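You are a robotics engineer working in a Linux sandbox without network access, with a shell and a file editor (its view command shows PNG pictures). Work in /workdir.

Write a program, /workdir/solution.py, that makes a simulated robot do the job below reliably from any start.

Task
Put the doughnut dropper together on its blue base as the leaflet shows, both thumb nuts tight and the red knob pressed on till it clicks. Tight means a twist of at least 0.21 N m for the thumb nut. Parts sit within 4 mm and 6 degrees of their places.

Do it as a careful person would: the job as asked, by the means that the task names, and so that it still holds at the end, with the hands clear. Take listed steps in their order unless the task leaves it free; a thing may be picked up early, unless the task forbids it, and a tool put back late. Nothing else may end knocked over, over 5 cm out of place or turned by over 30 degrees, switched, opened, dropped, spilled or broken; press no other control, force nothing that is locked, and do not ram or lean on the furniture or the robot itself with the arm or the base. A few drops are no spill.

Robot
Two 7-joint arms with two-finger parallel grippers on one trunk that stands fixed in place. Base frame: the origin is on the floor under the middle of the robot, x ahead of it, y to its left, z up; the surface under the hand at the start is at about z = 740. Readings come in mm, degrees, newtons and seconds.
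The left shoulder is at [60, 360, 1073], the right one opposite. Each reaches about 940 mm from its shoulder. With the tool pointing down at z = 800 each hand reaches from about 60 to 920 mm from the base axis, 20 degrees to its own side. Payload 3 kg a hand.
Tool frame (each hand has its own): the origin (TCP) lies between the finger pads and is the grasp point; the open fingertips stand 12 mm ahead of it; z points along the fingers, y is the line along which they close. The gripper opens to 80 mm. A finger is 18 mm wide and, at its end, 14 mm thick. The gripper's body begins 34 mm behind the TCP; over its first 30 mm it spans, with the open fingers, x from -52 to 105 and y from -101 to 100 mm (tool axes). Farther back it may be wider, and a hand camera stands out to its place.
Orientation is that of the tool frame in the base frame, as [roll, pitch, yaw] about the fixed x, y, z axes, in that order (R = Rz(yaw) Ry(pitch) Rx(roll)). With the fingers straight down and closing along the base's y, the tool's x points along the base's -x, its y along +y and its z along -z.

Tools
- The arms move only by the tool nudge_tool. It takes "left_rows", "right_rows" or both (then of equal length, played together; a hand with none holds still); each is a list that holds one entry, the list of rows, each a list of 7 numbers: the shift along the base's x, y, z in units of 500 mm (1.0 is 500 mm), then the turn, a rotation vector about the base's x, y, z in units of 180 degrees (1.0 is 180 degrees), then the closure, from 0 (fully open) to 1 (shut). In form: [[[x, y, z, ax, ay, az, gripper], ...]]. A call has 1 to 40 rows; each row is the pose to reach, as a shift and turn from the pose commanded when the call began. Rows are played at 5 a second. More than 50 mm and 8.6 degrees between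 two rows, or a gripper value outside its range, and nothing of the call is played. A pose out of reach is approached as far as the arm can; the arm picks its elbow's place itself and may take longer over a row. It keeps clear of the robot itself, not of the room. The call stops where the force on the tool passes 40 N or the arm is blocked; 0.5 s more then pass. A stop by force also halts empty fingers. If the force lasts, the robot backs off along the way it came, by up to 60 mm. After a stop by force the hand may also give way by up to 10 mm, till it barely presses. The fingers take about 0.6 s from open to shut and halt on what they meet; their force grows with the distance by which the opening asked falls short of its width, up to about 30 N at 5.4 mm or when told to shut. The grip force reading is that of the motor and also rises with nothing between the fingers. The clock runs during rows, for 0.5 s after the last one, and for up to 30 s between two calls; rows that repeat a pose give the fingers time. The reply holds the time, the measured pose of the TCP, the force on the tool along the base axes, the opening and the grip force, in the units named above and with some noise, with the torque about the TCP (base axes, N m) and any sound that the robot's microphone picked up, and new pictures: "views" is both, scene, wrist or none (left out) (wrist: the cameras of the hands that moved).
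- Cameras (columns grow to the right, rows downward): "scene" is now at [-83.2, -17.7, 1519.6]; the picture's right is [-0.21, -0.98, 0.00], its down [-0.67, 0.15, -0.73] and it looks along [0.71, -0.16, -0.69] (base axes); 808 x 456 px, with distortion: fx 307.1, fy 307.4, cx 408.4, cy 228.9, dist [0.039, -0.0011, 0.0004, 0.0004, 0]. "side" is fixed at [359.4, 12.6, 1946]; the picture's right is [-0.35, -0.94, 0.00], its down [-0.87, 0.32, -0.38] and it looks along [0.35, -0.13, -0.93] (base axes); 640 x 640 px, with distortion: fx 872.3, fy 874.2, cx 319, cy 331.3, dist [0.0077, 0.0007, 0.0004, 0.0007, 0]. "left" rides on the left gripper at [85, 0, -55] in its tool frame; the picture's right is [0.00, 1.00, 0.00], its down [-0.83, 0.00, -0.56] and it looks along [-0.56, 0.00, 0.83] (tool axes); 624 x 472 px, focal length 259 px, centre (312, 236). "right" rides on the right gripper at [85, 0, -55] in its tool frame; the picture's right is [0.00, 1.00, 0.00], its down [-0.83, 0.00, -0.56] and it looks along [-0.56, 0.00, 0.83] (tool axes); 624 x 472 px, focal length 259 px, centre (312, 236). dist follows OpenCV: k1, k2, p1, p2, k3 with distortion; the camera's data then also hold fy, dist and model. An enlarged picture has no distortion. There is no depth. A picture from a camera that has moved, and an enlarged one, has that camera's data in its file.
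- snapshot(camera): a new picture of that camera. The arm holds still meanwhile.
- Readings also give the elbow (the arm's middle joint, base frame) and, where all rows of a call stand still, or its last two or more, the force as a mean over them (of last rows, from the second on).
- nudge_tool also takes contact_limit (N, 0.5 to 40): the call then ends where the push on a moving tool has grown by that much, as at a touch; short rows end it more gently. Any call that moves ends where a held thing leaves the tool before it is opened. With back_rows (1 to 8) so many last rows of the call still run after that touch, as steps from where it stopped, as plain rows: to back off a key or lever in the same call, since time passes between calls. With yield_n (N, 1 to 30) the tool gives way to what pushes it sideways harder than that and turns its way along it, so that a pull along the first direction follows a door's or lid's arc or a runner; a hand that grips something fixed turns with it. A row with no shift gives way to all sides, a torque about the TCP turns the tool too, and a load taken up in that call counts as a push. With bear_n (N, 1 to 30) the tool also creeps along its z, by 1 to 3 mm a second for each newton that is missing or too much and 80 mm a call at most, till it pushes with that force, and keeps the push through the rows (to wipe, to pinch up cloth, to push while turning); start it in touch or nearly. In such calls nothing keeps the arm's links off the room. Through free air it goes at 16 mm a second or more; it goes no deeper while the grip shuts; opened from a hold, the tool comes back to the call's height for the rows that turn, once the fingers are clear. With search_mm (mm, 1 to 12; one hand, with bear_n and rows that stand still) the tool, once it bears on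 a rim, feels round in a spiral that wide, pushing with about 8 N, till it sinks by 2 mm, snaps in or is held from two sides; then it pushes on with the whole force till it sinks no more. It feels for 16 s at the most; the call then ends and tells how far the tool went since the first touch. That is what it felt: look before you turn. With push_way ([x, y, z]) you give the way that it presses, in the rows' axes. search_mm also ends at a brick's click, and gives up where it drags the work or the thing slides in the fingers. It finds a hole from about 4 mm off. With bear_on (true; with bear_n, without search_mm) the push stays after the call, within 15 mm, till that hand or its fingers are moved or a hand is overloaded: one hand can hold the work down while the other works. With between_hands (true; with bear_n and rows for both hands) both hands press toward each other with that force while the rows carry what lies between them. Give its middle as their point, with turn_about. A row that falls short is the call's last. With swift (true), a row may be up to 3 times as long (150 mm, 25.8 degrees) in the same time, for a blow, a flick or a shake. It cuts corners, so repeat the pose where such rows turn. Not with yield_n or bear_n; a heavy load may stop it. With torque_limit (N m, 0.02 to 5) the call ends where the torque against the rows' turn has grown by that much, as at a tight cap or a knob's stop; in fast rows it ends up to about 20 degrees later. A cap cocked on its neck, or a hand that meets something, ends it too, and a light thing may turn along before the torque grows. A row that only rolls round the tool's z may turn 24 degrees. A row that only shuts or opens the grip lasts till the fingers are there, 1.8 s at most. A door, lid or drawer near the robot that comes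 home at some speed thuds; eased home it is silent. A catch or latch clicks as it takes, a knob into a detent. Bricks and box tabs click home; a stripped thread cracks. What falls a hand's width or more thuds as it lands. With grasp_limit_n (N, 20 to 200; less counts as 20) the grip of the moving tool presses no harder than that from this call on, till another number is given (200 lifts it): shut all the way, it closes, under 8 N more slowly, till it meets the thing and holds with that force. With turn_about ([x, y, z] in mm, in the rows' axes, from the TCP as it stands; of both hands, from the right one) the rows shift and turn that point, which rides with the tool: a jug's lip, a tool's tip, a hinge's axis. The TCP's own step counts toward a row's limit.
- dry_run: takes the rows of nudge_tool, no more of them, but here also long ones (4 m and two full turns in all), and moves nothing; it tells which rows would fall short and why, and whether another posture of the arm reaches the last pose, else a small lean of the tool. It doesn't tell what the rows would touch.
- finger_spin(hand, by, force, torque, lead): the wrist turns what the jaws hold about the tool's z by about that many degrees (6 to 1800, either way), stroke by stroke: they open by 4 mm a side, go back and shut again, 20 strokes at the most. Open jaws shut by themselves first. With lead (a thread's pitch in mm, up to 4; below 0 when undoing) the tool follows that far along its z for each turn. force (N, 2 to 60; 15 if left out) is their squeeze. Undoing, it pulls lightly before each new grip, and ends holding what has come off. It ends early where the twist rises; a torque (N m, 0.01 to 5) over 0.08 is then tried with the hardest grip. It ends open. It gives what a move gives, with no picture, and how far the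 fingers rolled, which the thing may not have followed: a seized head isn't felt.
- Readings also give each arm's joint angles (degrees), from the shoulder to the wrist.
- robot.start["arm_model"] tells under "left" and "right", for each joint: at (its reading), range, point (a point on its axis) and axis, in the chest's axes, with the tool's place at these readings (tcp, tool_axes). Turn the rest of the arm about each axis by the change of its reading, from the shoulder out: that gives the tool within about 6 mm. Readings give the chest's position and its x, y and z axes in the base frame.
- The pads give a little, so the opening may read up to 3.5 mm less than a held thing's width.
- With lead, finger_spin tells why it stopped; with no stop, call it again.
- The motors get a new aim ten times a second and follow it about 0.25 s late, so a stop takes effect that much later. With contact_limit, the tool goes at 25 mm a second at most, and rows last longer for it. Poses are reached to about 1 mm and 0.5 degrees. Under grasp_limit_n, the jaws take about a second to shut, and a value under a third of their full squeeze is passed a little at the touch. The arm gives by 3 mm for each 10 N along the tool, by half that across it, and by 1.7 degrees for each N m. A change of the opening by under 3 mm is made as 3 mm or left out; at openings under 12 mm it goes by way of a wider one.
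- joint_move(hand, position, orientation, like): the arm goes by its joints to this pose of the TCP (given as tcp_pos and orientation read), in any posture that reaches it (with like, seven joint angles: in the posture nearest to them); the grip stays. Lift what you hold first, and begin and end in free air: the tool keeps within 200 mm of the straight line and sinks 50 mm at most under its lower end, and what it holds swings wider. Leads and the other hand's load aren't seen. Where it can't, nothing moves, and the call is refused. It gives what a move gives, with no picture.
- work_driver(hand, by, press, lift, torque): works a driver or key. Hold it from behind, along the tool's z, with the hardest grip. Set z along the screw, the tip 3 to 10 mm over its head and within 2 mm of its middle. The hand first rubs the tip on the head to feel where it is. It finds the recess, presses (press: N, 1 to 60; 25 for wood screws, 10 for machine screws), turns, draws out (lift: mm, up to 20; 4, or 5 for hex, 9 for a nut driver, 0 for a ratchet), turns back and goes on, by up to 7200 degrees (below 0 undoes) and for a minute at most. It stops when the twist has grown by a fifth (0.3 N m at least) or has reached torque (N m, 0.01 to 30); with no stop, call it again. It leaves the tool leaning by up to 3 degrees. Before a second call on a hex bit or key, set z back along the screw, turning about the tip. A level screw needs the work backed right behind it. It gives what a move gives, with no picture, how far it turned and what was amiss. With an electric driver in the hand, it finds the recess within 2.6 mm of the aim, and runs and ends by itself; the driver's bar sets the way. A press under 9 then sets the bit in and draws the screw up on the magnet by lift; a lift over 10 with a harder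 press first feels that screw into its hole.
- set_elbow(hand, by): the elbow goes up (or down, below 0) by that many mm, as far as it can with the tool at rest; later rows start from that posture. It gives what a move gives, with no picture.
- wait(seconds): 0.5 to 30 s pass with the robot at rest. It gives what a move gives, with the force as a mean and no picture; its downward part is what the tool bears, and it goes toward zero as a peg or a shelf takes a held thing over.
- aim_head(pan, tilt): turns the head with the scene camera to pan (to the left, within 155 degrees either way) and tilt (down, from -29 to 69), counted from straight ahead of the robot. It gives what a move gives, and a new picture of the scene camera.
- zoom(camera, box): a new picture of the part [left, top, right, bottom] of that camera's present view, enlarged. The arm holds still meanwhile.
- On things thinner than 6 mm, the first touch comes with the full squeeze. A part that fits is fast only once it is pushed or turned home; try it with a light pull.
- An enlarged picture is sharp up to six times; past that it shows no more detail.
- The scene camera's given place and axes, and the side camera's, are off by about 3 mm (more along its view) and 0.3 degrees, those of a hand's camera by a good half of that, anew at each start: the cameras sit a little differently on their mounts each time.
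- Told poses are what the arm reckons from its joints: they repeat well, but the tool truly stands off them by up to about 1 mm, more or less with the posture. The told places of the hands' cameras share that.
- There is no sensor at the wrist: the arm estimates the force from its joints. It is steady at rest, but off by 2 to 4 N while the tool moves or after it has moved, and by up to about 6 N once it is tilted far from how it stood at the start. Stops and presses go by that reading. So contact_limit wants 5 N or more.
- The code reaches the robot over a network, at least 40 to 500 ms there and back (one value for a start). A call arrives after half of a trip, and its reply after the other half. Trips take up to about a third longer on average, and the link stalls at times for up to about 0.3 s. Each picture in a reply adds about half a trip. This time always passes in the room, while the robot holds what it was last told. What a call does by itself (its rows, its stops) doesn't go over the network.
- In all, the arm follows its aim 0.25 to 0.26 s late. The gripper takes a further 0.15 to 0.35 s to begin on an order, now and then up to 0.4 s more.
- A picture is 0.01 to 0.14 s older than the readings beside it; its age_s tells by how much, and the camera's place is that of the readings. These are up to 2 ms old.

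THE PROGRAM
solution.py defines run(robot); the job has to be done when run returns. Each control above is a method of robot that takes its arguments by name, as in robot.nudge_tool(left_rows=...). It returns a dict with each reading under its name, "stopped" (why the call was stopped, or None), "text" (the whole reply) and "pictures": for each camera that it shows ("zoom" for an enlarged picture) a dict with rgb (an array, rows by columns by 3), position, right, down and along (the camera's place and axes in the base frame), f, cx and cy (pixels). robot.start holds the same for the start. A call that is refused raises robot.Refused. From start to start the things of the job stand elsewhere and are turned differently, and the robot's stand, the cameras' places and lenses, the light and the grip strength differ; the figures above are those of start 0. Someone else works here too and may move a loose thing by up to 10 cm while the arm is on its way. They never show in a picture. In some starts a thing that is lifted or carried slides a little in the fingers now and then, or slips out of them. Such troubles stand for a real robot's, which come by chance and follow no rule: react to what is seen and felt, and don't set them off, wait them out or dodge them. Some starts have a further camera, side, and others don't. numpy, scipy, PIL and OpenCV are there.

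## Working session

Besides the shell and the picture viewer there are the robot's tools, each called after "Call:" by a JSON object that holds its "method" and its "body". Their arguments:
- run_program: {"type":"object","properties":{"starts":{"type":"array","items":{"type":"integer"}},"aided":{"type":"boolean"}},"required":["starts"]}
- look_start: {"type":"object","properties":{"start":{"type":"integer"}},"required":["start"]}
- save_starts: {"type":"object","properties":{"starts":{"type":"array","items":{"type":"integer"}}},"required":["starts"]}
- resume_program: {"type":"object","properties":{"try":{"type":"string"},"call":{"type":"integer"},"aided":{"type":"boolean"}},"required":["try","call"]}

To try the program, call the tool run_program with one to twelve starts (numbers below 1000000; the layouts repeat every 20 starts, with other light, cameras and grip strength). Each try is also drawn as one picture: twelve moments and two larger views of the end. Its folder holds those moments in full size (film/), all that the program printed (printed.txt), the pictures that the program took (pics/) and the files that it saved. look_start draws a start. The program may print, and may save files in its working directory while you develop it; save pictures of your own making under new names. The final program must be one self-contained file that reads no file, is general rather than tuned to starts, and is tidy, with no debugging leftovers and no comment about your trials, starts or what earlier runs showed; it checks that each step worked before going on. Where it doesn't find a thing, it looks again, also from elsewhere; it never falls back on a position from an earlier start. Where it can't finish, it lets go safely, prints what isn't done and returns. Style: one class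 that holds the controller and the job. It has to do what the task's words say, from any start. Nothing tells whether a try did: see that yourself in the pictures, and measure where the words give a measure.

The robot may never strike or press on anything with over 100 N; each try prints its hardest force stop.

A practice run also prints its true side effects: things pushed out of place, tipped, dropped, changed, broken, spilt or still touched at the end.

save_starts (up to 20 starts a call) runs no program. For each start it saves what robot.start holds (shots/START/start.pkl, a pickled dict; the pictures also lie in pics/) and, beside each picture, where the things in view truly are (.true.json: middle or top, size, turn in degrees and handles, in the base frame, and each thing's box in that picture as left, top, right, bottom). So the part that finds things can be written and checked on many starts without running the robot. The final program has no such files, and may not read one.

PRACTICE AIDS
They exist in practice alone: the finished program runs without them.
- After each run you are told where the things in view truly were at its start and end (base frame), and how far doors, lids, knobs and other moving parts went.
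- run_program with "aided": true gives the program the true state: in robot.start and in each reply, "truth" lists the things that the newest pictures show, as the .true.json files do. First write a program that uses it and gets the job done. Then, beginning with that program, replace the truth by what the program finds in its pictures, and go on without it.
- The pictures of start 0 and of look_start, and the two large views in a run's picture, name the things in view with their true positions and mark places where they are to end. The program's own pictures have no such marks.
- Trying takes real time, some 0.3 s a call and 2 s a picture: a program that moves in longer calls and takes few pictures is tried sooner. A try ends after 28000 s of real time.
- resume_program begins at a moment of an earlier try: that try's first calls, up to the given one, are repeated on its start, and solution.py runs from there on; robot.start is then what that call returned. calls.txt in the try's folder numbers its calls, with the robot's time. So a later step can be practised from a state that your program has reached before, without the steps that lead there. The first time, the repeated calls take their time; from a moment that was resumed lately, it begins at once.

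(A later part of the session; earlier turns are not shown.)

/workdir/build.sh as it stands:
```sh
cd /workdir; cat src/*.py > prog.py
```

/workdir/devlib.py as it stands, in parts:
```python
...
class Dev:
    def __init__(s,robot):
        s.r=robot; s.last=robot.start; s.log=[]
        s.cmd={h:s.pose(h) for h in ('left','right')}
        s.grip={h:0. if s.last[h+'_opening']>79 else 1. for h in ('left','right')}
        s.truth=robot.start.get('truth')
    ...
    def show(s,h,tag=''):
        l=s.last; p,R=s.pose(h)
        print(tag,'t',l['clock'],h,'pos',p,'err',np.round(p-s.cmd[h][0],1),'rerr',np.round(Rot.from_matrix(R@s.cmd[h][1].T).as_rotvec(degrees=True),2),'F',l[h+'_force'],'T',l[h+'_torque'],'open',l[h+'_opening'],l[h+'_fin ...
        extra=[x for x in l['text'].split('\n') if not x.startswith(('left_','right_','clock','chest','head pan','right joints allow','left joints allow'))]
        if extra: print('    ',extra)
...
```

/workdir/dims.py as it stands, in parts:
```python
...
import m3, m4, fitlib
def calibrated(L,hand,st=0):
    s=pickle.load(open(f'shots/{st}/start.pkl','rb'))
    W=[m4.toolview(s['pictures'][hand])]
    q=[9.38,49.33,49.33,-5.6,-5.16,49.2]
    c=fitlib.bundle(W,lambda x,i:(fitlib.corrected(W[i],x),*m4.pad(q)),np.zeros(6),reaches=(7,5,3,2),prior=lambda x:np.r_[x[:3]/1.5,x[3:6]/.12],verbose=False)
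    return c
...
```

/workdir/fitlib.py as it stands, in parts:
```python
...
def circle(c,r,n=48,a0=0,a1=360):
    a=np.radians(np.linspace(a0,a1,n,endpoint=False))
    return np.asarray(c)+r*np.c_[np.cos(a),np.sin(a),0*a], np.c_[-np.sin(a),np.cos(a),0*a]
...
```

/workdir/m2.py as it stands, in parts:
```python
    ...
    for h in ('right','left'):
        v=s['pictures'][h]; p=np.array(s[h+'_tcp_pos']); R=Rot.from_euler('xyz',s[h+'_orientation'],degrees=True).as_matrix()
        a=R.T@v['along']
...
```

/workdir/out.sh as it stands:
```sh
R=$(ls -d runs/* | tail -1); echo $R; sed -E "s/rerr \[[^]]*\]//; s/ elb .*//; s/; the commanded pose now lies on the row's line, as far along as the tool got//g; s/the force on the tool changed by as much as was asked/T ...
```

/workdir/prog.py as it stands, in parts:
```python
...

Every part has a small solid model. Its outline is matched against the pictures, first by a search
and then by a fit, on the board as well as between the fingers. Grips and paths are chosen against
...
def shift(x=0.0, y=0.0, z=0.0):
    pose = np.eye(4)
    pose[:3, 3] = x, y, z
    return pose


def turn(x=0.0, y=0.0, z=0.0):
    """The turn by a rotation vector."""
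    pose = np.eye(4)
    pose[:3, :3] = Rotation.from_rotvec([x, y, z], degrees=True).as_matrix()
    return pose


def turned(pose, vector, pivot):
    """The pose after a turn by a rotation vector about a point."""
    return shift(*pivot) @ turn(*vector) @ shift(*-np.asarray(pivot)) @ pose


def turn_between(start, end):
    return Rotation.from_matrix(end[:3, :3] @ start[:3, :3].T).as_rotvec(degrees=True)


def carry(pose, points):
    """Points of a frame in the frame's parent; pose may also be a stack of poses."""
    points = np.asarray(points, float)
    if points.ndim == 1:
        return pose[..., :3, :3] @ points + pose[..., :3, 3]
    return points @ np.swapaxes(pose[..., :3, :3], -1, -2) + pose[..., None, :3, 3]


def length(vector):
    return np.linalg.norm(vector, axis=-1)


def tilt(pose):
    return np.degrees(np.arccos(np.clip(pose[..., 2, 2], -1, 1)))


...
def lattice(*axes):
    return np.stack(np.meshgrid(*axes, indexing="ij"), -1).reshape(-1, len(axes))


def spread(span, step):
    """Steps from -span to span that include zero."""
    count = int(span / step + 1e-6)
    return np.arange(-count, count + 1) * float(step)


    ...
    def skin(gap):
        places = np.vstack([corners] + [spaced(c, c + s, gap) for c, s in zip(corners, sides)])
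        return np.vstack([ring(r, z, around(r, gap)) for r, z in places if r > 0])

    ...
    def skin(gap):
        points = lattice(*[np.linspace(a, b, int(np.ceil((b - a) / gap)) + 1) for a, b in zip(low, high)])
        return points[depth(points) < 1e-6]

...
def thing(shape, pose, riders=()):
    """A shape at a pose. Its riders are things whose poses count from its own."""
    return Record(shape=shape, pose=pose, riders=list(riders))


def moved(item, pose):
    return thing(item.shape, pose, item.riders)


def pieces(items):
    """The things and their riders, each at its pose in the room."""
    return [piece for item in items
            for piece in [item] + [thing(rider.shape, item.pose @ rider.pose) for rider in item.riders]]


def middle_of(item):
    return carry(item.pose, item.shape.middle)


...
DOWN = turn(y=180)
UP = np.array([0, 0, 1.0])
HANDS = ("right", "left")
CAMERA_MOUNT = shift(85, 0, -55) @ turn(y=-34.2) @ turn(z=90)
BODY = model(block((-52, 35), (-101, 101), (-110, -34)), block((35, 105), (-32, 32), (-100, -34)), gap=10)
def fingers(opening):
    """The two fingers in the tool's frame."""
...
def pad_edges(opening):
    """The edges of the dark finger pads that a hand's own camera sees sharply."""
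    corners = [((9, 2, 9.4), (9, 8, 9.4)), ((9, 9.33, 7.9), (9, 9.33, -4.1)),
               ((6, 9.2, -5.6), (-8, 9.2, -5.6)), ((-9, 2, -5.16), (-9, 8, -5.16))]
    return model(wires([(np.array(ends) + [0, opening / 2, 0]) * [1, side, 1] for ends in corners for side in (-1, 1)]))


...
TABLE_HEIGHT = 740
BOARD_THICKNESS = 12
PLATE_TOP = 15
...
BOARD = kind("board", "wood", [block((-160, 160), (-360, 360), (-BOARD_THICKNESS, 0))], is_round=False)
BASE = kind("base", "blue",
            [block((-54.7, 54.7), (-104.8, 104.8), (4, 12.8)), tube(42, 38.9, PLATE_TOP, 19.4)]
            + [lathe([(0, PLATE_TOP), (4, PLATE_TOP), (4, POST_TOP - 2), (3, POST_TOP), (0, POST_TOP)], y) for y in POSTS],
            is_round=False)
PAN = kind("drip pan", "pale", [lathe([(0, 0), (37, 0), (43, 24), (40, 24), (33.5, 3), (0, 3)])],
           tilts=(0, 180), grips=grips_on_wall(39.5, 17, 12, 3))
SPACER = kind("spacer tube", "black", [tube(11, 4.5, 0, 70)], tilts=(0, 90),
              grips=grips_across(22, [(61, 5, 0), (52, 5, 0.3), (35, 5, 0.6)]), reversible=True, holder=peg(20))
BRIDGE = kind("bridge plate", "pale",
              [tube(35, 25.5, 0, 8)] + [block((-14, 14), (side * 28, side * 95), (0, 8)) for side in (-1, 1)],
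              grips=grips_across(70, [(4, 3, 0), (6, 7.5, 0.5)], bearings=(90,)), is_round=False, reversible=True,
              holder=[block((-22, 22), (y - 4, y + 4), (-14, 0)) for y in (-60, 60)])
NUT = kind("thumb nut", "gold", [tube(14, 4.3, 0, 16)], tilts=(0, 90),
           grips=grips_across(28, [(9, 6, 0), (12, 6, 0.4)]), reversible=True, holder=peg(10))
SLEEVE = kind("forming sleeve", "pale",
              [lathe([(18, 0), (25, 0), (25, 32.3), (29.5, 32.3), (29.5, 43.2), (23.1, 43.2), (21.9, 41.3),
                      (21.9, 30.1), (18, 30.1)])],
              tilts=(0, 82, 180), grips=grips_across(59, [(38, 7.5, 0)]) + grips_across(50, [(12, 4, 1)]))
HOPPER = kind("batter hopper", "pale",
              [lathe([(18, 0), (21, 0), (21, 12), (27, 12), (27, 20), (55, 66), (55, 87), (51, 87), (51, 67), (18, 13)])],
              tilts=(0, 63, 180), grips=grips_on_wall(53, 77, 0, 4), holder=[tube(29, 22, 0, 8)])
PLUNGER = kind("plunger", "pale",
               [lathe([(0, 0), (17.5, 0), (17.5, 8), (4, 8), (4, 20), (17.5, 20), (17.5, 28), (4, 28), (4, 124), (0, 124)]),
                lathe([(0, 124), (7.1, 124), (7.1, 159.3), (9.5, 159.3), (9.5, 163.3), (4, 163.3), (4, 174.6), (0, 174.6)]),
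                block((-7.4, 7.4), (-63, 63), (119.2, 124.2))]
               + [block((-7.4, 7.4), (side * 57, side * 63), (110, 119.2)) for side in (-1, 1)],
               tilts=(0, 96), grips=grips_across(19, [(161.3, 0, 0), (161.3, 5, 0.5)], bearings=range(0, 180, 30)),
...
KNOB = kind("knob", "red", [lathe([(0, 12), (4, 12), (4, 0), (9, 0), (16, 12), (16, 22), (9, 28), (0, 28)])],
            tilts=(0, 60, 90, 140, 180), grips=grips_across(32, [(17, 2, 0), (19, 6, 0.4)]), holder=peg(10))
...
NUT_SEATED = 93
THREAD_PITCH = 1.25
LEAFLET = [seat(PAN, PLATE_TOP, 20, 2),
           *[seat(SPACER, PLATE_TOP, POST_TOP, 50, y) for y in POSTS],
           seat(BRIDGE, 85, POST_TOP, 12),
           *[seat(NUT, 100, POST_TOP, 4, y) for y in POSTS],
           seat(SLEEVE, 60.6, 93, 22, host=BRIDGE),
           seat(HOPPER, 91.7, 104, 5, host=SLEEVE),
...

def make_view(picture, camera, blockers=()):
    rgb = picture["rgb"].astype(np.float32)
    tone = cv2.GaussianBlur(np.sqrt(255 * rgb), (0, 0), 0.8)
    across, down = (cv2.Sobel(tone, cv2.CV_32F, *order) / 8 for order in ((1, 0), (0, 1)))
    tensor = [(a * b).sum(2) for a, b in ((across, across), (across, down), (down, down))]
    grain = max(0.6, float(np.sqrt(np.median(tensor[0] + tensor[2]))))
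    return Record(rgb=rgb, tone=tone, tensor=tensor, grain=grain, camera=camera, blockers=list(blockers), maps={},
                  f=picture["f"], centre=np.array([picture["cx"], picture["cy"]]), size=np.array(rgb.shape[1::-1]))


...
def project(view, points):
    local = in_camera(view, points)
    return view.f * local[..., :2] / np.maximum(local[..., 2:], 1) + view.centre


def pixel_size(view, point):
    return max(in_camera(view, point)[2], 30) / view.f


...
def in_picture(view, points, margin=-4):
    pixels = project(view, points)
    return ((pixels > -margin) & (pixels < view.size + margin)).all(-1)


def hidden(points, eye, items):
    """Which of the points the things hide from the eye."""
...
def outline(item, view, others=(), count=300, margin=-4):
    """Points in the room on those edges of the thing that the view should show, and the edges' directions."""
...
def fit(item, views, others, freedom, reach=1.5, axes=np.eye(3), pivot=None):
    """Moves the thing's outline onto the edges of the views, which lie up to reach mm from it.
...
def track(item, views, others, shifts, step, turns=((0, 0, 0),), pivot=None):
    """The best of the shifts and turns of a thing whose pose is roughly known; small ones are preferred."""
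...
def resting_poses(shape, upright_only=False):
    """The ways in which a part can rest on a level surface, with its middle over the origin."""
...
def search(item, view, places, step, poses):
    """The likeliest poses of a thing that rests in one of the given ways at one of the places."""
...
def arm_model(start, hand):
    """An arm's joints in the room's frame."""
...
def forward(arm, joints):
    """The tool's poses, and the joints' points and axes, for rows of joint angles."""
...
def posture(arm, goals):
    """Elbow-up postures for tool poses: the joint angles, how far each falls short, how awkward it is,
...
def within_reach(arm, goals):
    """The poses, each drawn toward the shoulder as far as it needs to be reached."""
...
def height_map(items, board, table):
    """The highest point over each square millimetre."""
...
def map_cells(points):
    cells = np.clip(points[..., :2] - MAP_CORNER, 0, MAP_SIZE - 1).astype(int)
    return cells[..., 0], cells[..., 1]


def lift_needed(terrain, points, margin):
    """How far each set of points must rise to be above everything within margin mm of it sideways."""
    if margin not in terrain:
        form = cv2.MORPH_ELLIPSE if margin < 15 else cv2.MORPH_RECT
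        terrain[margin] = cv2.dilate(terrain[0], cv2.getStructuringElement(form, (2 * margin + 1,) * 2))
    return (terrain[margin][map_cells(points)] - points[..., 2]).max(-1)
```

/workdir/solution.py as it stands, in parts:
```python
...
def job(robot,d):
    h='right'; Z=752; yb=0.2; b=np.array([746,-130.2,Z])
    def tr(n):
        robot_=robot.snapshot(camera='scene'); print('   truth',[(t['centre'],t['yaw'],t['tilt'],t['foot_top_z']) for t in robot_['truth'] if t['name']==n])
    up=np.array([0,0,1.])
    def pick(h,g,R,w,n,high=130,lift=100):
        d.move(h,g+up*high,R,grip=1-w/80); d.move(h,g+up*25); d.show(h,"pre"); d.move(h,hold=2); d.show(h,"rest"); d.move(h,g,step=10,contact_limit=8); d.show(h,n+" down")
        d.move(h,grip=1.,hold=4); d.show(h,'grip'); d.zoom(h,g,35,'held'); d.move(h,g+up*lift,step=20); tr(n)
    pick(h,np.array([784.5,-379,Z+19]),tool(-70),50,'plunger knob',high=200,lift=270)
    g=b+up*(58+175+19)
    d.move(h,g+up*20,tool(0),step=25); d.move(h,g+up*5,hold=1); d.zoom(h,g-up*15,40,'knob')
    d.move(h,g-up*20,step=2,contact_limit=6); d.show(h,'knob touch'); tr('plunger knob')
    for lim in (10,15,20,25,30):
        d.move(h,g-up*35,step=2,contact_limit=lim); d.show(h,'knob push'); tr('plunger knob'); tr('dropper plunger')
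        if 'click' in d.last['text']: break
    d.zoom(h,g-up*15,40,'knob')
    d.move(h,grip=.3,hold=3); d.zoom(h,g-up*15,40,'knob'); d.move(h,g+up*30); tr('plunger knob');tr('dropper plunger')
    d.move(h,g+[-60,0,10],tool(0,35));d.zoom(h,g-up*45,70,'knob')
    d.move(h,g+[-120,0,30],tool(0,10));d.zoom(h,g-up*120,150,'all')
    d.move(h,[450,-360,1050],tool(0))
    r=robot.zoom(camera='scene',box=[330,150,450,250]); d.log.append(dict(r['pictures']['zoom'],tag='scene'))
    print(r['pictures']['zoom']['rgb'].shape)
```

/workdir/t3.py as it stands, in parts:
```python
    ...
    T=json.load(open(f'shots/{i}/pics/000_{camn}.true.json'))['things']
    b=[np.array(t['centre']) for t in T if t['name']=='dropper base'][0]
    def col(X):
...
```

```bash
cd /workdir && cat > src/e_job.py <<'E'


# ------------------------------------------------------------------------------------------ job

ATTEMPTS = 8
SEEN = 0.5            # share of a thing's outline that must lie on edges for it to count as seen
BACK = shift(z=-25)   # the last stretch to a grip goes along the fingers
HOVER = 35            # height over its entry at which a part is lined up with its seat
TWIST = 0.3           # N m asked of the wrist for a tight nut


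def without(items, item):
    return [other for other in items if other is not item]


def box_around(points, margin):
    return lattice(*zip(points.min(0) - margin, points.max(0) + margin))


class Assembler:
    """Controls the robot and does the job. Whatever goes wrong in a step raises RuntimeError."""

    def __init__(self, robot):
        self.robot = robot
        self.readings = dict(robot.start)
        self.cameras = dict(robot.start["pictures"])
        self.arms = {hand: arm_model(robot.start, hand) for hand in HANDS}
        self.mounts = {hand: CAMERA_MOUNT for hand in HANDS}
        self.closure = {hand: 0.0 for hand in HANDS}
        self.head_error = np.zeros(3)
        self.table = TABLE_HEIGHT
        self.board = thing(BOARD, None)
        self.base = thing(BASE, None)
        self.loose = [thing(step.shape, None) for step in LEAFLET]
        self.holders = []
        self.held = None

    # ---- the robot

    def call(self, control, **arguments):
        try:
            reply = getattr(self.robot, control)(**arguments)
        except self.robot.Refused as refusal:
            raise RuntimeError(f"{control} was refused: {refusal}") from refusal
        self.readings.update(reply)
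        return reply

    def tool(self, hand):
        pose = shift(*self.readings[hand + "_tcp_pos"])
        pose[:3, :3] = Rotation.from_euler("xyz", self.readings[hand + "_orientation"], degrees=True).as_matrix()
        return pose

    def opening(self, hand):
        return self.readings[hand + "_opening"]

    def holding(self, hand):
        return self.held is not None and self.held.hand == hand

    def move(self, hand, poses, pace=30, settle=2, **options):
        """Moves the tool through the poses, pace mm to a row. Tells whether a touch ended the move."""
        path = [self.tool(hand)]
        for goal in poses:
            start = path[-1]
            way, vector = goal[:3, 3] - start[:3, 3], turn_between(start, goal)
            count = int(max(length(way) / pace, length(vector) / 8)) + 1
            path += [shift(*way * k / count) @ turned(start, vector * k / count, start[:3, 3]) for k in range(1, count + 1)]
        path += path[-1:] * settle
        size = 20 if length(np.array([turn_between(path[0], pose) for pose in path])).max() > 80 else 40
        for first in range(0, len(path) - 1, size):
            origin = path[first]
            rows = [np.r_[(pose - origin)[:3, 3] / 500, turn_between(origin, pose) / 180, self.closure[hand]].tolist()
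                    for pose in path[first + 1:first + 1 + size]]
            stopped = self.call("nudge_tool", **{hand + "_rows": [rows]}, **options)["stopped"]
            if self.holding(hand) and (self.opening(hand) < 1 or "left the tool" in str(stopped)):
                self.held.part.pose, self.held = None, None
                raise RuntimeError("it slipped out of the fingers")
            if stopped and options:
                return True
            if stopped:
                raise RuntimeError(f"the arm was {stopped}")
        if not options and length((self.tool(hand) - path[-1])[:3, 3]) > 8:
            raise RuntimeError("the arm fell short")
        return False

    def set_fingers(self, hand, opening):
        self.closure[hand] = 1 - min(opening, 80) / 80
        self.move(hand, [])

    def go_exactly(self, hand, goal):
        for _ in range(3):
            self.move(hand, [goal], pace=12)
            if length((self.tool(hand) - goal)[:2, 3]) < 0.35:
                break

    def feel(self, hand, goal, near, limit=7):
        """Goes gently toward the goal, and tells whether it came that near. An earlier touch is tried again."""
        for attempt in range(4):
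            before = self.tool(hand)
            touched = self.move(hand, [goal], pace=5, settle=0, contact_limit=limit)
            if not touched or length((self.tool(hand) - goal)[:3, 3]) < near:
                return True
            if attempt and length((self.tool(hand) - before)[:3, 3]) < 1:
                break
        return False

    def picture(self, camera, points):
        """A view from a camera, enlarged to the part that shows the points."""
        told = self.cameras[camera]
        size = np.array(told["rgb"].shape[1::-1])
        pose = camera_pose(told) if camera == "scene" else self.tool(camera) @ self.mounts[camera]
        whole = Record(camera=pose, f=told["f"], centre=np.array([told["cx"], told["cy"]]))
        pixels = np.clip(project(whole, points), 0, size)
        half = size / 2 * np.clip((np.ptp(pixels, axis=0) / size).max(), 1 / 6, 1)
        middle = np.clip((pixels.min(0) + pixels.max(0)) / 2, half, size - half)
        box = np.round(np.r_[middle - half, middle + half]).astype(int).tolist()
        zoom = self.call("zoom", camera=camera, box=box)["pictures"]["zoom"]
        if camera == "scene":
            return make_view(zoom, shift(*-self.head_error) @ camera_pose(zoom))
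        enlarged = np.eye(4)
        enlarged[:3, :3] = camera_pose(zoom)[:3, :3] @ CAMERA_MOUNT[:3, :3].T
        enlarged[:3, 3] = self.tool(camera)[:3, 3]
        return make_view(zoom, enlarged @ self.mounts[camera], [thing(fingers(self.opening(camera)), self.tool(camera))])

    def picture_of(self, camera, item, margin):
        points = np.vstack([carry(piece.pose, piece.shape.dots) for piece in pieces([item])])
        return self.picture(camera, (points[::4, None] + margin * np.r_[np.eye(3), -np.eye(3)]).reshape(-1, 3))

    def calibrate(self, hand):
        """Finds how the camera sits on the hand, from where it sees the finger pads."""
        self.set_fingers(hand, 80)
        pads = thing(pad_edges(self.opening(hand)), self.tool(hand))
        dots = pads.shape.dots
        views = [self.picture(hand, carry(pads.pose, box_around(dots[dots[:, 1] * side > 0], 8))) for side in (-1, 1)]
        for view in views:
            view.blockers = []
        axes, eye = pads.pose[:3, :3], views[0].camera[:3, 3]
        guess = track(pads, views, [], lattice(*[spread(3.5, 0.7)] * 3) @ axes.T, 0.7)
        pose, support = fit(guess, views, [], [1.5] * 3 + [0.12] * 3, reach=1, axes=axes, pivot=eye)
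        if not support or support < SEEN:
            raise RuntimeError(f"the {hand} camera doesn't show its finger pads clearly")
        self.mounts[hand] = np.linalg.inv(pose) @ pads.pose @ self.mounts[hand]

    # ---- getting about

    def scene(self, but=None):
        """The things whose places are known."""
        items = [self.base, *self.loose, *self.holders]
        return [item for item in without(items, but) if item.pose is not None and not (self.held and item is self.held.part)]

    def terrain(self, but=None):
        return height_map(self.scene(but), self.board if self.board.pose is not None else None, self.table)

    def zone(self):
        """The hands keep to the space over the board and before the shoulders; walls may stand beyond."""
        points = np.vstack([arm.points[0] + [[-400, -130, 0], [800, 130, 0]] for arm in self.arms.values()])
        if self.board.pose is not None:
            points[:, 0] = np.minimum(points[:, 0], 0)
            points = np.vstack([points, box_around(carry(self.board.pose, BOARD.skin), 38)])
        return points[:, :2].min(0), points[:, :2].max(0)

    def overreach(self, points, margin=0):
        """The level shifts that bring each set of points into the zone."""
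        low, high = self.zone()
        return (np.maximum(low + margin - points[..., :2].min(-2), 0)
                + np.minimum(high - margin - points[..., :2].max(-2), 0))

    def bulk(self, hand):
        """Points on all that moves with the tool."""
        widest = max(self.opening(hand), 80 * (1 - self.closure[hand]))
        load = [carry(self.held.pose, self.held.part.shape.dots)] if self.holding(hand) else []
        return np.vstack([BODY.skin, fingers(widest).dots, *load])

    def headroom(self, hand, poses, terrain):
        """How far the tool must rise from each pose to be well clear of everything."""
        return np.maximum(lift_needed(terrain, carry(poses, self.bulk(hand)), 12) + 15, 0)

    def allowed(self, hand, poses):
        """The poses, drawn into the zone and into reach."""
        poses = poses.copy()
        poses[:, :2, 3] += self.overreach(carry(poses, self.bulk(hand)))
        return within_reach(self.arms[hand], poses)

    def travel(self, hand, goal):
        """Takes the tool to the goal: straight up, over whatever is in the way, and straight down."""
        arm, terrain = self.arms[hand], self.terrain()
        ends = np.array([self.tool(hand), goal])
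        joints = posture(arm, ends).joints
        count = int(max(length((ends[1] - ends[0])[:3, 3]) / 28, abs(joints[1] - joints[0]).max() / 7)) + 2
        path = forward(arm, np.linspace(*joints, count))[0]
        path[[0, -1]] = ends
        path[:, :3, 3] = np.linspace(*ends[:, :3, 3], count)
        for _ in range(3):
            heights = path[:, 2, 3] + self.headroom(hand, path, terrain)
            heights[1:-1] = np.max([heights[:-2], heights[1:-1], heights[2:]], 0)
            path[:, 2, 3] = np.minimum(np.maximum.accumulate(heights), np.maximum.accumulate(heights[::-1])[::-1])
            path = self.allowed(hand, path)
        corners = [pose for pose in (path[0],) if pose[2, 3] > ends[0, 2, 3] + 5] * 2
        self.move(hand, [*corners, *path[1:], *[path[-1], goal] * bool(length((path[-1] - goal)[:3, 3]) > 0.1)])

    def park(self, hand):
        """Takes a hand out of the way and out of the head's view of the board."""
        shoulder = self.arms[hand].points[0]
        goal = shift(shoulder[0] + 380, shoulder[1], self.table + 230) @ DOWN
        if length((self.tool(hand) - goal)[:3, 3]) > 20:
            self.travel(hand, goal)

    def use(self, hand):
        self.park(*without(HANDS, hand))

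    def stand_over(self, hand, grip, distance=65):
        """Brings the hand to where its camera has a good view of what it would grip at that tool pose."""
        pose = grip @ shift(z=-distance)
        pose[2, 3] += self.headroom(hand, pose, self.terrain())
        self.travel(hand, self.allowed(hand, pose[None])[0])

    def stand_to_see(self, item, hands, distance, unlike=None):
        """Brings one of the hands to a clear view of a thing, and tells which. With unlike, the view
        differs from that one."""
        target, terrain = middle_of(item), self.terrain()
        points = carry(item.pose, item.shape.dots[:60])
        turns = [turn(z=yaw) @ turn(y=lean) @ DOWN for yaw in range(0, 360, 30) for lean in (20, 0, -20)]
        poses = np.array([shift(*target) @ pose @ CAMERA_MOUNT @ shift(z=-distance) @ np.linalg.inv(CAMERA_MOUNT)
                          for pose in [pose @ shift(*-CAMERA_MOUNT[:3, 3]) for pose in turns]])
        best = Record(cost=np.inf)
        for hand in hands:
            lifts = self.headroom(hand, poses, terrain)
            trials = poses + lifts[:, None, None] * (shift(z=1) - np.eye(4))
            arm = posture(self.arms[hand], trials)
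            eyes = carry(trials, CAMERA_MOUNT[:3, 3])
            costs = arm.strain + lifts / 100 + tilt(trials @ DOWN) / 100 + 0.3 * (hand != hands[0])
            costs += length(self.overreach(carry(trials, BODY.skin))) + length(self.overreach(arm.line, 60))
            if unlike is not None:
                costs += 3 * np.maximum(1 - length(eyes - unlike.camera[:3, 3]) / (0.8 * distance), 0)
            for index in np.flatnonzero((arm.short < 1) & (costs < 5)):
                cost = costs[index] + 4 * hidden(points, eyes[index], self.scene(item)).mean()
                if cost < best.cost:
                    best = Record(cost=cost, hand=hand, pose=trials[index])
        if best.cost == np.inf:
            raise RuntimeError(f"no hand can get a view of the {item.shape.name}")
        self.use(best.hand)
        self.travel(best.hand, best.pose)
        return best.hand

    # ---- finding things

    def floor(self, places):
        """The places, each at the height of the table, the board or the base's plate under it."""
        places = np.c_[places[:, :2], np.full(len(places), float(self.table))]
        for item, half, top in ((self.board, (160, 360), 0), (self.base, (55, 105), PLATE_TOP)):
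            if item.pose is not None:
                inside = (abs(carry(np.linalg.inv(item.pose), places)[:, :2]) < half).all(1)
                places[inside, 2] = item.pose[2, 3] + top
        return places

    def area(self, step, margin=120):
        """Places all over the board and around it."""
        low, high = box_around(carry(self.board.pose, BOARD.skin), margin)[[0, -1]]
        return lattice(np.arange(low[0], high[0], step), np.arange(low[1], high[1], step))

    def best_fit(self, item, views, candidates, sway=0.0, reach=3):
        """Fits a thing from each candidate pose and takes the best; tells whether that one is truly seen."""
        best, others = Record(support=SEEN, pose=None), self.scene(item)
        for candidate in candidates:
            spin = 0 if item.shape.is_round and tilt(candidate) % 180 < 1 else 4
            pose, support = fit(moved(item, candidate), views, others, [5, 5, 0.3 + sway / 2, sway, sway, spin], reach)
            if support and support > best.support:
                best = Record(support=support, pose=pose)
        if best.pose is not None:
            item.pose = best.pose
        return best.pose is not None

    def seek(self, part, view, places, step, upright_only=False):
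        """Searches a view for a part that rests at one of the places."""
        places = self.floor(places)
        places = places[in_picture(view, places)]
        for other in self.scene(part):
            if other.shape is part.shape:
                places = places[length(places[:, :2] - middle_of(other)[:2]) > 14]
        poses = resting_poses(part.shape, upright_only)
        if part.shape.holder and part.shape.holder.skin[:, 2].min() < 0:
            raised = [shift(z=-part.shape.holder.skin[:, 2].min()) @ pose for pose in poses]
            poses = raised if upright_only else raised + poses
        return len(places) > 0 and self.best_fit(part, [view], search(part, view, places, step, poses)[:5])

    def still_there(self, item, view, span):
        """Follows a thing that has moved by up to span mm; tells whether it is seen."""
        step = max(1.0, 1.5 * pixel_size(view, middle_of(item)))
        turns = [(0, 0, angle) for angle in ([0] if item.shape.is_round else spread(6, 2))]
        guess = track(item, [view], self.scene(item), lattice(spread(span, step), spread(span, step), [0]), step, turns)
        return self.best_fit(item, [view], [guess.pose], reach=1.5 * step)

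    def find_base(self):
        """Finds the base and the board from the head, which turns to other sides if it must."""
        places = lattice(np.arange(350, 1050, 5.0), np.arange(-650, 650, 5.0), [self.table + BOARD_THICKNESS])
        pan, slope = self.readings["head pan, tilt"]
        for aim in (None, (0, 45), (pan - 35, slope), (pan + 35, slope)):
            if aim:
                self.cameras["scene"] = self.call("aim_head", pan=aim[0], tilt=aim[1])["pictures"]["scene"]
            view = self.picture("scene", box_around(places, 0))
            if self.best_fit(self.base, [view], search(self.base, view, places, 5, resting_poses(BASE))[:4], reach=5):
                break
        else:
            raise RuntimeError("the blue base is nowhere to be seen")
        if self.board.pose is None:
            places = self.base.pose[:3, 3] + lattice(spread(200, 7), spread(250, 7), [0])
            candidates = search(self.board, view, places, 7, [turn(z=angle) for angle in spread(45, 1.5)])
            if not self.best_fit(self.board, [view], candidates[:3], reach=8):
                raise RuntimeError("the board can't be made out")

    def measure_base(self):
        """Measures the base, height and all, from two sides, and sets the head's view right by it."""
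        before, views = self.base.pose, []
        for _ in range(2):
            hand = self.stand_to_see(self.base, HANDS if not views else [hand], 250, *views)
            views.append(self.picture_of(hand, self.base, 25))
        shifts = lattice(spread(24, 2), spread(24, 2), spread(12, 2))
        guess = track(self.base, views, self.scene(self.base), shifts, 2, [(0, 0, a) for a in spread(3, 1.5)])
        pose, support = fit(guess, views, self.scene(self.base), [5, 5, 5, 0, 0, 3], reach=2)
        if not support or support < SEEN:
            raise RuntimeError("the hand doesn't see the base where the head did")
        error = (before - pose)[:3, 3]
        for item in self.scene() + [self.board]:
            item.pose = shift(*-error) @ item.pose
        self.base.pose = pose
        self.head_error += error
        self.table -= error[2]

    def survey(self):
        """Looks over the board from the head: follows what has moved and searches for what is missing."""
        for hand in HANDS:
            self.park(hand)
        if self.base.pose is None:
            self.find_base()
        view = self.picture("scene", box_around(carry(self.board.pose, BOARD.skin), 50))
        if not self.still_there(self.base, view, 12):
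            self.find_base()
        for part in self.loose:
            if part.pose is not None and not self.still_there(part, view, 8):
                part.pose = None
        for upright_only in (True, False):
            for part in sorted(self.loose, key=lambda part: -part.shape.radius):
                if part.pose is None:
                    self.seek(part, view, self.area(3), 3, upright_only)

    def note_holders(self):
        """The parts come on pegs, rests and in cups, which stay in the way afterwards."""
        self.holders = [thing(part.shape.holder, part.pose) for part in self.loose
                        if part.shape.holder and part.pose is not None and tilt(part.pose) < 1]

    def follow_base(self, hand):
        """Measures the base and what is built on it again, from where the hand is."""
        view = self.hand_picture(hand, self.base, 15)
        if not self.still_there(self.base, view, 10):
            raise RuntimeError("the base isn't where it was")
        return view

    def hand_picture(self, hand, item, margin):
        view = self.picture_of(hand, item, margin)
        if self.holding(hand) and item is not self.held.part:
            view.blockers.append(thing(self.held.part.shape, self.tool(hand) @ self.held.pose))
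        return view

    def follow_held(self):
        """Looks how the part now sits between the fingers."""
        hand, part = self.held.hand, self.held.part
        tool = self.tool(hand)
        part.pose = tool @ self.held.pose
        view, axes, pivot = self.picture_of(hand, part, 10), tool[:3, :3], tool[:3, 3]
        shifts = lattice(spread(10, 1), [0], spread(10, 1)) @ axes.T
        guess = track(part, [view], self.scene(), shifts, 1, [angle * axes[:, 1] for angle in spread(16, 2)], pivot)
        pose, support = fit(guess, [view], self.scene(), [3, 0.7, 3, 2, 4, 2], 1.5, axes, pivot)
        if not support or support < 0.8 * SEEN:
            raise RuntimeError("it doesn't sit in the fingers as it was taken")
        self.held.pose = np.linalg.inv(tool) @ pose

    # ---- choosing grips

    def ways(self, shape, pose, terrain, grips, rise=45, lifts=(0,)):
        """For each hand and grip, the least awkward way of holding a part at a pose, with room to rise from there.

        The part may be turned by its symmetries, and held higher by one of the lifts. Returns the costs, and the
        part's poses, with a row for each hand."""
        level = pose[:3, :3].T @ UP
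        if shape.is_round and abs(level[2]) < 0.999:
            pose = pose @ turn(z=np.degrees(np.arctan2(level[1], level[0])))
        parts = pose @ shape.symmetries
        tools = parts @ np.array([grip.pose for grip in grips])[:, None]
        leans = tilt(tools @ DOWN)
        which, spin = np.nonzero(leans < 66)
        tools, leans = tools[which, spin], leans[which, spin]
        own = height_map([thing(shape, pose)], None, 0)
        openings = np.array([grip.opening for grip in grips])[which]
        tips = np.array([{opening: fingers(opening).dots for opening in set(openings)}[opening] for opening in openings[:1]])
        tips = tips[0] + np.sign(tips[0]) * [0, 0.5, 0] * (openings - openings[0])[:, None, None] if len(which) else None
        costs = np.full((len(HANDS), len(grips)), np.inf)
        poses = np.zeros((len(HANDS), len(grips), 4, 4))
        if tips is None:
            return costs, poses
        body, back_body = carry(tools, BODY.skin), carry(tools @ BACK, BODY.skin)
        tips, back_tips = carry(tools, tips), carry(tools @ BACK, tips)
        free = (lift_needed(own, body, 3) < -2) & (lift_needed(own, back_tips, 2) < 0)
        free &= length(self.overreach(np.concatenate([body, back_body], 1))) == 0
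        tight, roomy = (np.max([lift_needed(terrain, body, wide) + wide, lift_needed(terrain, back_body, wide) + wide,
                                lift_needed(terrain, tips, narrow) + 0.5, lift_needed(terrain, back_tips, narrow)], 0)
                        for wide, narrow in ((4, 2), (12, 6)))
        for lift in lifts:
            index = np.flatnonzero(free & (tight < lift))
            for row, hand in enumerate(HANDS if len(index) else ()):
                low = posture(self.arms[hand], shift(z=lift) @ tools[index])
                high = posture(self.arms[hand], shift(z=max(lift, rise)) @ tools[index])
                cost = (np.maximum(low.strain, high.strain) + (leans[index] / 30) ** 2 + 0.7 * (roomy[index] > lift)
                        + 1.5 * bool(lift) + lift / 30)
                cost[(np.maximum(low.short, high.short) > 1) | (lift_needed(terrain, low.line, 55) > -55)
                     | (length(self.overreach(low.line, 55)) > 0)] = np.inf
                for k in np.argsort(cost):
                    if cost[k] < costs[row, which[index[k]]]:
                        costs[row, which[index[k]]] = cost[k]
                        poses[row, which[index[k]]] = shift(z=lift) @ parts[spin[index[k]]]
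        return costs, poses

    def seat_pose(self, step):
        pose = self.base.pose @ shift(0, step.y, step.height)
        if step.host:
            host = self.rider(step.host)
            pose[:2, 3] = carry(self.base.pose @ host.pose, UP * host.shape.skin[:, 2].max())[:2]
        return pose

    def rider(self, shape):
        return next(rider for rider in self.base.riders if rider.shape is shape)

    def free_spots(self, part, count):
        """Roomy places on the board, or on the table just before it, that are near to both arms."""
        bare = height_map([], self.board, self.table)[0]
        taken = cv2.dilate((self.terrain(part)[0] > bare).astype(np.uint8), np.ones((5, 5), np.uint8))
        room = cv2.distanceTransform(1 - taken, cv2.DIST_L2, 3)
        width = length(part.shape.skin[:, :2]).max()
        local = np.vstack([lattice(spread(150 - width, 15), spread(330 - width, 15), [0]),
                           lattice([-200 - width], spread(300, 15), [0])])
        places = carry(self.board.pose, local)
        far = np.max([length((places - arm.points[0])[:, :2]) for arm in self.arms.values()], 0)
        merit = np.minimum(room[map_cells(places)], width + 110) - 0.4 * np.maximum(far - 700, 0) - 25 * (local[:, 0] < -160)
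        merit[room[map_cells(places)] < width + 20] = -np.inf
        spots = []
        while len(spots) < count and merit.max() > -np.inf:
            spots.append(places[merit.argmax()])
            merit[length(places - spots[-1]) < 90] = -np.inf
        return self.floor(np.array(spots).reshape(-1, 3))

    def plan(self, part, step):
        """Chooses the hand and the grip that bring a part to its seat, or else to a better place to take it from."""
        shape, terrain = part.shape, self.terrain(part)
        extra = np.array([grip.cost for grip in shape.grips])
        takes, starts = self.ways(shape, part.pose, terrain, shape.grips)
        puts, ends = self.ways(shape, self.seat_pose(step), terrain, shape.grips, step.entry - step.height + HOVER,
                               (0, step.slack / 2, step.slack))

        def choice(costs, goals, final, more=0):
            index = np.unravel_index(costs.argmin(), costs.shape)
            return Record(cost=costs[index] + more, hand=HANDS[index[0]], grip=shape.grips[index[1]],
                          start=starts[index], end=goals[index], final=final)

        best = choice(takes + puts + extra, ends, True)
        if best.cost > 7:
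            for spot in self.free_spots(part, 4):
                for rest in resting_poses(shape, True)[::15]:
                    costs, poses = self.ways(shape, shift(*spot) @ rest, terrain, shape.grips)
                    option = choice(takes + costs + extra, poses, False, 1 + (costs + puts + extra).min())
                    best = min(best, option, key=lambda entry: entry.cost)
        if best.cost == np.inf:
            raise RuntimeError("there is no way to take it from where it is")
        return best

    # ---- handling

    def take(self, part, step):
        """Picks a part up; returns the plan by which it was taken."""
        plan = self.plan(part, step)
        for _ in range(3):
            hand = plan.hand
            self.use(hand)
            self.closure[hand] = 0.0
            self.stand_over(hand, plan.start @ plan.grip.pose)
            if not self.still_there(part, self.picture_of(hand, part, 22), 16):
                part.pose = None
                raise RuntimeError("it isn't where it was")
            plan = self.plan(part, step)
            if plan.hand == hand:
                break
        hand, goal = plan.hand, plan.start @ plan.grip.pose
        self.closure[hand] = 1 - plan.grip.opening / 80
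        self.reach_for(hand, goal)
        self.set_fingers(hand, 0)
        if not -4.5 < self.opening(hand) - plan.grip.width < 2.5 or self.opening(hand) < 1:
            self.let_go(hand, plan.grip.opening)
            raise RuntimeError("the fingers didn't close on it as they should")
        inside = np.linalg.inv(self.tool(hand)) @ plan.start
        inside[1, 3] = np.linalg.inv(plan.grip.pose)[1, 3]
        self.held = Record(hand=hand, part=part, pose=inside, grip=plan.grip)
        self.move(hand, [shift(z=45) @ self.tool(hand)], pace=15, settle=0)
        return plan

    def reach_for(self, hand, goal):
        """Brings the open fingers gently around what they are to grip."""
        near = goal @ BACK
        self.travel(hand, shift(z=self.headroom(hand, near, self.terrain())) @ near)
        if not (self.feel(hand, near, 2) and self.feel(hand, goal, 2.5)):
            self.move(hand, [self.tool(hand) @ BACK], pace=12)
            raise RuntimeError("something is in the hand's way")

    def let_go(self, hand, opening):
        self.held = None
        self.set_fingers(hand, opening)
        self.move(hand, [self.tool(hand) @ BACK], pace=12, settle=0)

    def tool_for(self, pose):
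        """The tool's pose that puts the held part at a pose."""
        return pose @ np.linalg.inv(self.held.pose)

    def set_down(self, pose):
        """Stands the held part on a free spot."""
        hand, part = self.held.hand, self.held.part
        self.travel(hand, self.tool_for(shift(z=25) @ pose))
        self.follow_held()
        self.move(hand, [self.tool_for(shift(z=10) @ pose)], pace=12)
        if not self.move(hand, [self.tool_for(shift(z=-8) @ pose)], pace=3, settle=0, contact_limit=6):
            raise RuntimeError("there is nothing to stand it on")
        part.pose = shift(z=pose[2, 3] - (self.tool(hand) @ self.held.pose)[2, 3]) @ self.tool(hand) @ self.held.pose
        part.pose[:3, :3] = pose[:3, :3]
        self.let_go(hand, self.held.grip.opening)

    def line_up(self, step):
        """Measures the held part and its seat from close by."""
        hand = self.held.hand
        self.follow_held()
        wide = self.follow_base(hand)
        mouth = carry(self.seat_pose(step), UP * (step.entry - step.height))
        if step.y or step.host is PLUNGER:
            view = self.picture(hand, box_around(mouth[None], 14))
            view.blockers = wide.blockers
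            self.base.pose = fit(self.base, [view], self.scene(self.base), [0.7, 0.7, 0.2, 0, 0, 0], reach=1, pivot=mouth)[0]

    def insert(self, step, end):
        """Lowers the held part into its seat; end is its planned pose at the moment of letting go."""
        hand, part = self.held.hand, self.held.part
        lift = end[2, 3] - self.seat_pose(step)[2, 3] + (end[:3, :3] @ part.shape.middle - part.shape.middle)[2]
        spin = np.linalg.inv(shift(z=lift) @ self.seat_pose(step)) @ end

        def tool_at(height):
            return self.tool_for(shift(z=height - step.height) @ self.seat_pose(step) @ spin)

        self.travel(hand, tool_at(step.entry + HOVER))
        for attempt in range(4):
            self.line_up(step)
            self.go_exactly(hand, tool_at(step.entry + 4))
            if self.feel(hand, tool_at(step.height + lift - (0 if lift > 0.5 else 3)), 5):
                break
            self.move(hand, [shift(z=(tool_at(step.entry + HOVER) - self.tool(hand))[2, 3]) @ self.tool(hand)], pace=15)
        else:
            raise RuntimeError("it doesn't go into its place")
        part.pose = self.seat_pose(step) @ spin
        clicked = step.shape is KNOB and self.press(hand)
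        self.let_go(hand, min(self.held.grip.opening, self.opening(hand) + 14))
        return clicked

    def press(self, hand):
        """Presses down till the knob clicks; tells whether it did."""
        for limit in (16, 24, 32):
            self.move(hand, [shift(z=-14) @ self.tool(hand)], pace=2, settle=0, contact_limit=limit)
            if "snap" in self.readings["text"] or "click" in self.readings["text"]:
                return True
        return False

    def confirm(self, hand, part, step):
        """Looks whether a part that was let go sits in its place, and if so counts it as part of the base."""
        self.closure[hand] = 0.0
        self.stand_over(hand, self.tool(hand), 45)
        view, others, seat_pose = self.picture_of(hand, part, 12), self.scene(part), self.seat_pose(step)
        guess = track(part, [view], others, lattice(spread(2, 1), spread(2, 1), np.arange(-2, 12.0)), 1)
        pose, support = fit(guess, [view], others, [1, 1, 1, 1, 1, 2])
        if not support or support < 0.8 * SEEN:
            part.pose = None
            raise RuntimeError("it isn't to be seen in its place")
        off = carry(pose, part.shape.middle) - carry(seat_pose, part.shape.middle)
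        crooked = length(turn_between(part.pose, pose))
        part.pose = pose
        if length(off) > 3 or crooked > 4:
            raise RuntimeError("it doesn't sit right")
        self.loose = without(self.loose, part)
        self.base.riders.append(thing(part.shape, np.linalg.inv(self.base.pose) @ pose))

    def tighten(self, step):
        """Runs the nut on this step's post down its thread and tightens it."""
        nut = self.base.riders[-1]
        grips = [grip for grip in NUT.grips if grip.cost == 0]
        self.base.riders.pop()
        costs, poses = self.ways(NUT, self.base.pose @ shift(0, step.y, nut.pose[2, 3] if nut.pose[2, 2] > 0 else nut.pose[2, 3] - 16), self.terrain(), grips)
        self.base.riders.append(nut)
        if costs.min() == np.inf:
            raise RuntimeError("no hand can turn the nut there")
        hand = HANDS[costs.argmin()]
        self.use(hand)
        self.closure[hand] = 1 - grips[0].opening / 80
        self.reach_for(hand, poses[costs.argmin(), 0] @ grips[0].pose)
        for _ in range(8):
            if self.call("finger_spin", hand=hand, by=1800, lead=THREAD_PITCH, torque=TWIST)["stopped"]:
                break
        self.let_go(hand, 50)
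        nut.pose = shift(0, step.y, NUT_SEATED)

    # ---- the job

    def mount(self, step):
        """Does one step of the leaflet."""
        parts = [part for part in self.loose if part.shape is step.shape and part.pose is not None]
        if not parts:
            raise RuntimeError("it is nowhere to be seen")
        part = min(parts, key=lambda part: length(middle_of(part) - self.seat_pose(step)[:3, 3]))
        for _ in range(4):
            plan = self.take(part, step)
            if plan.final:
                self.insert(step, plan.end)
                self.confirm(plan.hand, part, step)
                if step.shape is NUT:
                    self.tighten(step)
                return
            self.set_down(plan.end)
        raise RuntimeError("it can't be brought to its place")

    def prepare(self):
        for hand in HANDS:
            self.calibrate(hand)
        self.survey()
        self.measure_base()
        self.note_holders()

    def persist(self, name, action):
        for _ in range(ATTEMPTS):
            try:
                return action()
            except RuntimeError as trouble:
                print(f"{name}: {trouble}")
                if self.held:
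                    raise
                self.survey()
        raise RuntimeError(name)

    def run(self):
        self.prepare()
        for step in LEAFLET:
            self.persist(step.shape.name, lambda: self.mount(step))
        for hand in HANDS:
            self.park(hand)


def run(robot):
    Assembler(robot).run()
E
python - <<'E'
s=open('/workdir/src/c_vision.py').read()
s=s.replace('''def make_view(''','''def camera_pose(picture):
    pose = shift(*picture["position"])
    pose[:3, :3] = np.transpose([picture["right"], picture["down"], picture["along"]])
    return pose


def make_view(''')
open('/workdir/src/c_vision.py','w').write(s)
E
bash build.sh
cat > devrun.py <<'E'
"""dev wrapper: logs calls, fits, truth; saves states for resuming"""
import sys,time,pickle,traceback,os,json
import numpy as np, cv2
import prog
from prog import *
np.set_printoptions(precision=1,suppress=True,linewidth=200)
TN={'base':'dropper base','drip pan':'drip pan','spacer tube':'spacer tube','bridge plate':'bridge plate','thumb nut':'thumb nut','forming sleeve':'forming sleeve','batter hopper':'batter hopper','plunger':'dropper plunger','knob':'plunger knob'}
SH={s.name:s for s in (BOARD,BASE,PAN,SPACER,BRIDGE,NUT,SLEEVE,HOPPER,PLUNGER,KNOB)}
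def drawn(view,things,others=(),col=(0,255,0),text=None,im=None):
    if im is None: im=np.ascontiguousarray(view.rgb[...,::-1].astype(np.uint8))
    for t in things:
        P,_=outline(t,view,[o for o in list(others)+list(view.blockers) if o is not t])
        for u in project(view,P): cv2.circle(im,tuple(np.round((u-.5)*16).astype(int)),13,col,-1,cv2.LINE_AA,4)
    if text: cv2.putText(im,text,(4,14),0,.5,(0,255,255))
    return im
def dump_thing(t): return (getattr(t.shape,'name',None) or next(('H'+k for k,s in SH.items() if s.holder is t.shape),None),t.pose,[dump_thing(r) for r in t.riders],{k:v for k,v in vars(t).items() if k not in('shape','pose','riders')})
def load_thing(d):
    t=thing(SH[d[0]] if d[0] in SH else SH[d[0][1:]].holder,d[1],[load_thing(r) for r in d[2]]); vars(t).update(d[3]); return t
def dump_state(a):
    d={}
    for k,v in vars(a).items():
        if k in('robot','held') or callable(v): continue
        if k in('board','base'): d[k]=dump_thing(v)
        elif k in('loose','holders'): d[k]=[dump_thing(t) for t in v]
        elif k=='readings': d[k]={x:y for x,y in v.items() if x not in('pictures','truth')}
        else: d[k]=v
    return d
def load_state(a,d):
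    for k,v in d.items():
        setattr(a,k,load_thing(v) if k in('board','base') else [load_thing(t) for t in v] if k in('loose','holders') else v)
    a.held=None
def run(robot,resume=None,action=None):
    f=open('out.txt','w',buffering=1); os.makedirs('dbg',exist_ok=True)
    S=Record(n=0,truth={},prev={},depth=0,t0=time.time(),a=None,views=0)
    def log(*x): print(f'[{S.n}]'+' '*S.depth,*x,file=f)
    class Proxy:
        start=robot.start; Refused=robot.Refused
        def __getattr__(s,name):
            def g(**k):
                S.n+=1; r=getattr(robot,name)(**k)
                extra=[x for x in r['text'].split('\n') if not x.startswith(('left_','right_','clock','chest','head pan','right joints allow','left joints allow'))]
                h='left' if 'left_rows' in k or k.get('hand')=='left' else 'right'
                if name not in('zoom','snapshot') and h+'_tcp_pos' in r:
                    ex=' | '.join(extra).replace('the force on the tool changed by as much as was asked','TOUCH').replace("; the commanded pose now lies on the row's line, as far along as the tool got",'')
                    log('   .',name[:11],h[0],len(k[h+'_rows'][0]) if h+'_rows' in k else '',{x:y for x,y in k.items() if 'rows' not in x and x!='hand'} or '','t',r['clock'],np.array(r[h+'_tcp_pos']),'o',r[h+'_opening'],'F',r[h+'_force'],'q',np.round(r[h+'_joint angles']).astype(int),'elb',np.round(r[h+'_elbow']).astype(int),ex)
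                if r.get('truth'):
                    T={}
                    for t in r['truth']: T.setdefault(t['name'],[]).append(t)
                    S.truth=T
                    for n,ts in T.items():
                        for t in ts:
                            old=S.prev.get(n,[])
                            if old and len(old)>=len(ts) and min(np.linalg.norm(np.subtract(t['centre'],o['centre'])) for o in old)>3 and not(S.a.held and TN[S.a.held.part.shape.name]==n): log('   TRUTH moved',n,t['centre'],'yaw',t['yaw'],'tilt',t['tilt'])
                        if len(ts)>=len(S.prev.get(n,[])): S.prev[n]=ts
                return r
            return g
    ofit=prog.fit; oview=prog.make_view
    def mview(p,c,b=()):
        v=oview(p,c,b); v.n=S.n; v.best=-1
        pickle.dump(dict(rgb=cv2.imencode('.png',p['rgb'])[1],f=p['f'],cx=p['cx'],cy=p['cy'],camera=c,truth=S.truth,state={k:x for k,x in dump_state(S.a).items() if k not in('cameras','arms')},held=S.a.held and (S.a.held.hand,S.a.held.part.shape.name,S.a.held.pose),blockers=[x.pose for x in b]),open(f'dbg/{S.n:03d}.pkl','wb'))
        return v
    def lfit(item,views,others,*a,**k):
        pose,sup=ofit(item,views,others,*a,**k); name=getattr(item.shape,'name','pads'); m=carry(pose,item.shape.middle)
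        ts=S.truth.get(TN.get(name),[]); e=''
        if ts:
            t=min(ts,key=lambda t:np.linalg.norm(m-t['centre'])); e=f"err {m-t['centre']} ttilt {t['tilt']}"
        log('   fit',name,[v.n for v in views],'sup',sup and round(sup,2),m,'tilt',round(float(tilt(pose)),1),'d',m-middle_of(item),e)
        for v in views:
            if sup and sup>.3 or not hasattr(v,'im'):
                v.im=drawn(v,[moved(item,pose)],others,(0,255,0) if sup and sup>SEEN else (0,0,255),None if hasattr(v,'im') else f'{v.n} {name} {sup and round(sup,2)}',getattr(v,'im',None)); cv2.imwrite(f'dbg/{v.n:03d}.jpg',v.im)
        return pose,sup
    prog.fit=lfit; prog.make_view=mview
    if resume:
        d=pickle.load(open(resume,'rb')); Proxy.start=dict(pickle.load(open('/workdir/shots/0/start.pkl','rb'))); S.n=d.pop('n')
    a=S.a=Assembler(Proxy())
    if resume: load_state(a,d)
    def wrap(name):
        o=getattr(a,name)
        def g(*x,**k):
            if name in('mount','survey','tighten','prepare','recover') and not a.held: pickle.dump(dict(dump_state(a),n=S.n),open(f'dbg/state{S.n:03d}.st','wb'))
            log(name,*[getattr(getattr(y,'shape',None),'name','') if not isinstance(y,str) else y for y in x[:2]],f'(real {time.time()-S.t0:.0f}s)'); S.depth+=1
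            try: r=o(*x,**k)
            except RuntimeError as e:
                if not hasattr(e,'seen'): e.seen=1; log('TROUBLE',e)
                raise
            finally: S.depth-=1
            if name=='plan':
                t0,t1=r.start@r.grip.pose,r.end@r.grip.pose; ang=lambda t:(round(float(np.degrees(np.arctan2(t[1,1],t[0,1])))-90),round(float(tilt(t@DOWN))))
                log('  ->',r.hand,'final' if r.final else 'STAGE','cost',round(r.cost,2),'yaw/lean',ang(t0),ang(t1),t0[:3,3],t1[:3,3])
            if name=='follow_held': log('  -> held',(a.held.pose@a.held.grip.pose)[:3,3],turn_between(np.eye(4),a.held.pose@a.held.grip.pose))
            if name=='calibrate': log('  ->',np.round((a.mounts[x[0]]-CAMERA_MOUNT)[:3,3],2).tolist())
            return r
        setattr(a,name,g)
    for n in 'calibrate survey measure_base mount plan take insert set_down confirm tighten follow_held press prepare recover find inspect sweep'.split():
        if hasattr(a,n): wrap(n)
    try:
        if action: action(a,log)
        else: a.run()
        log('END real',round(time.time()-S.t0))
    except Exception: log('CRASH',traceback.format_exc()); print('CRASH')
    finally: prog.fit=ofit; prog.make_view=oview
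E
cat > dev_solution.py <<'E'
import sys; sys.path.insert(0,'/workdir')
import devrun
def run(robot): devrun.run(robot)
E
cp dev_solution.py solution.py
python -c "import devrun"
```

```text
(no output)
```

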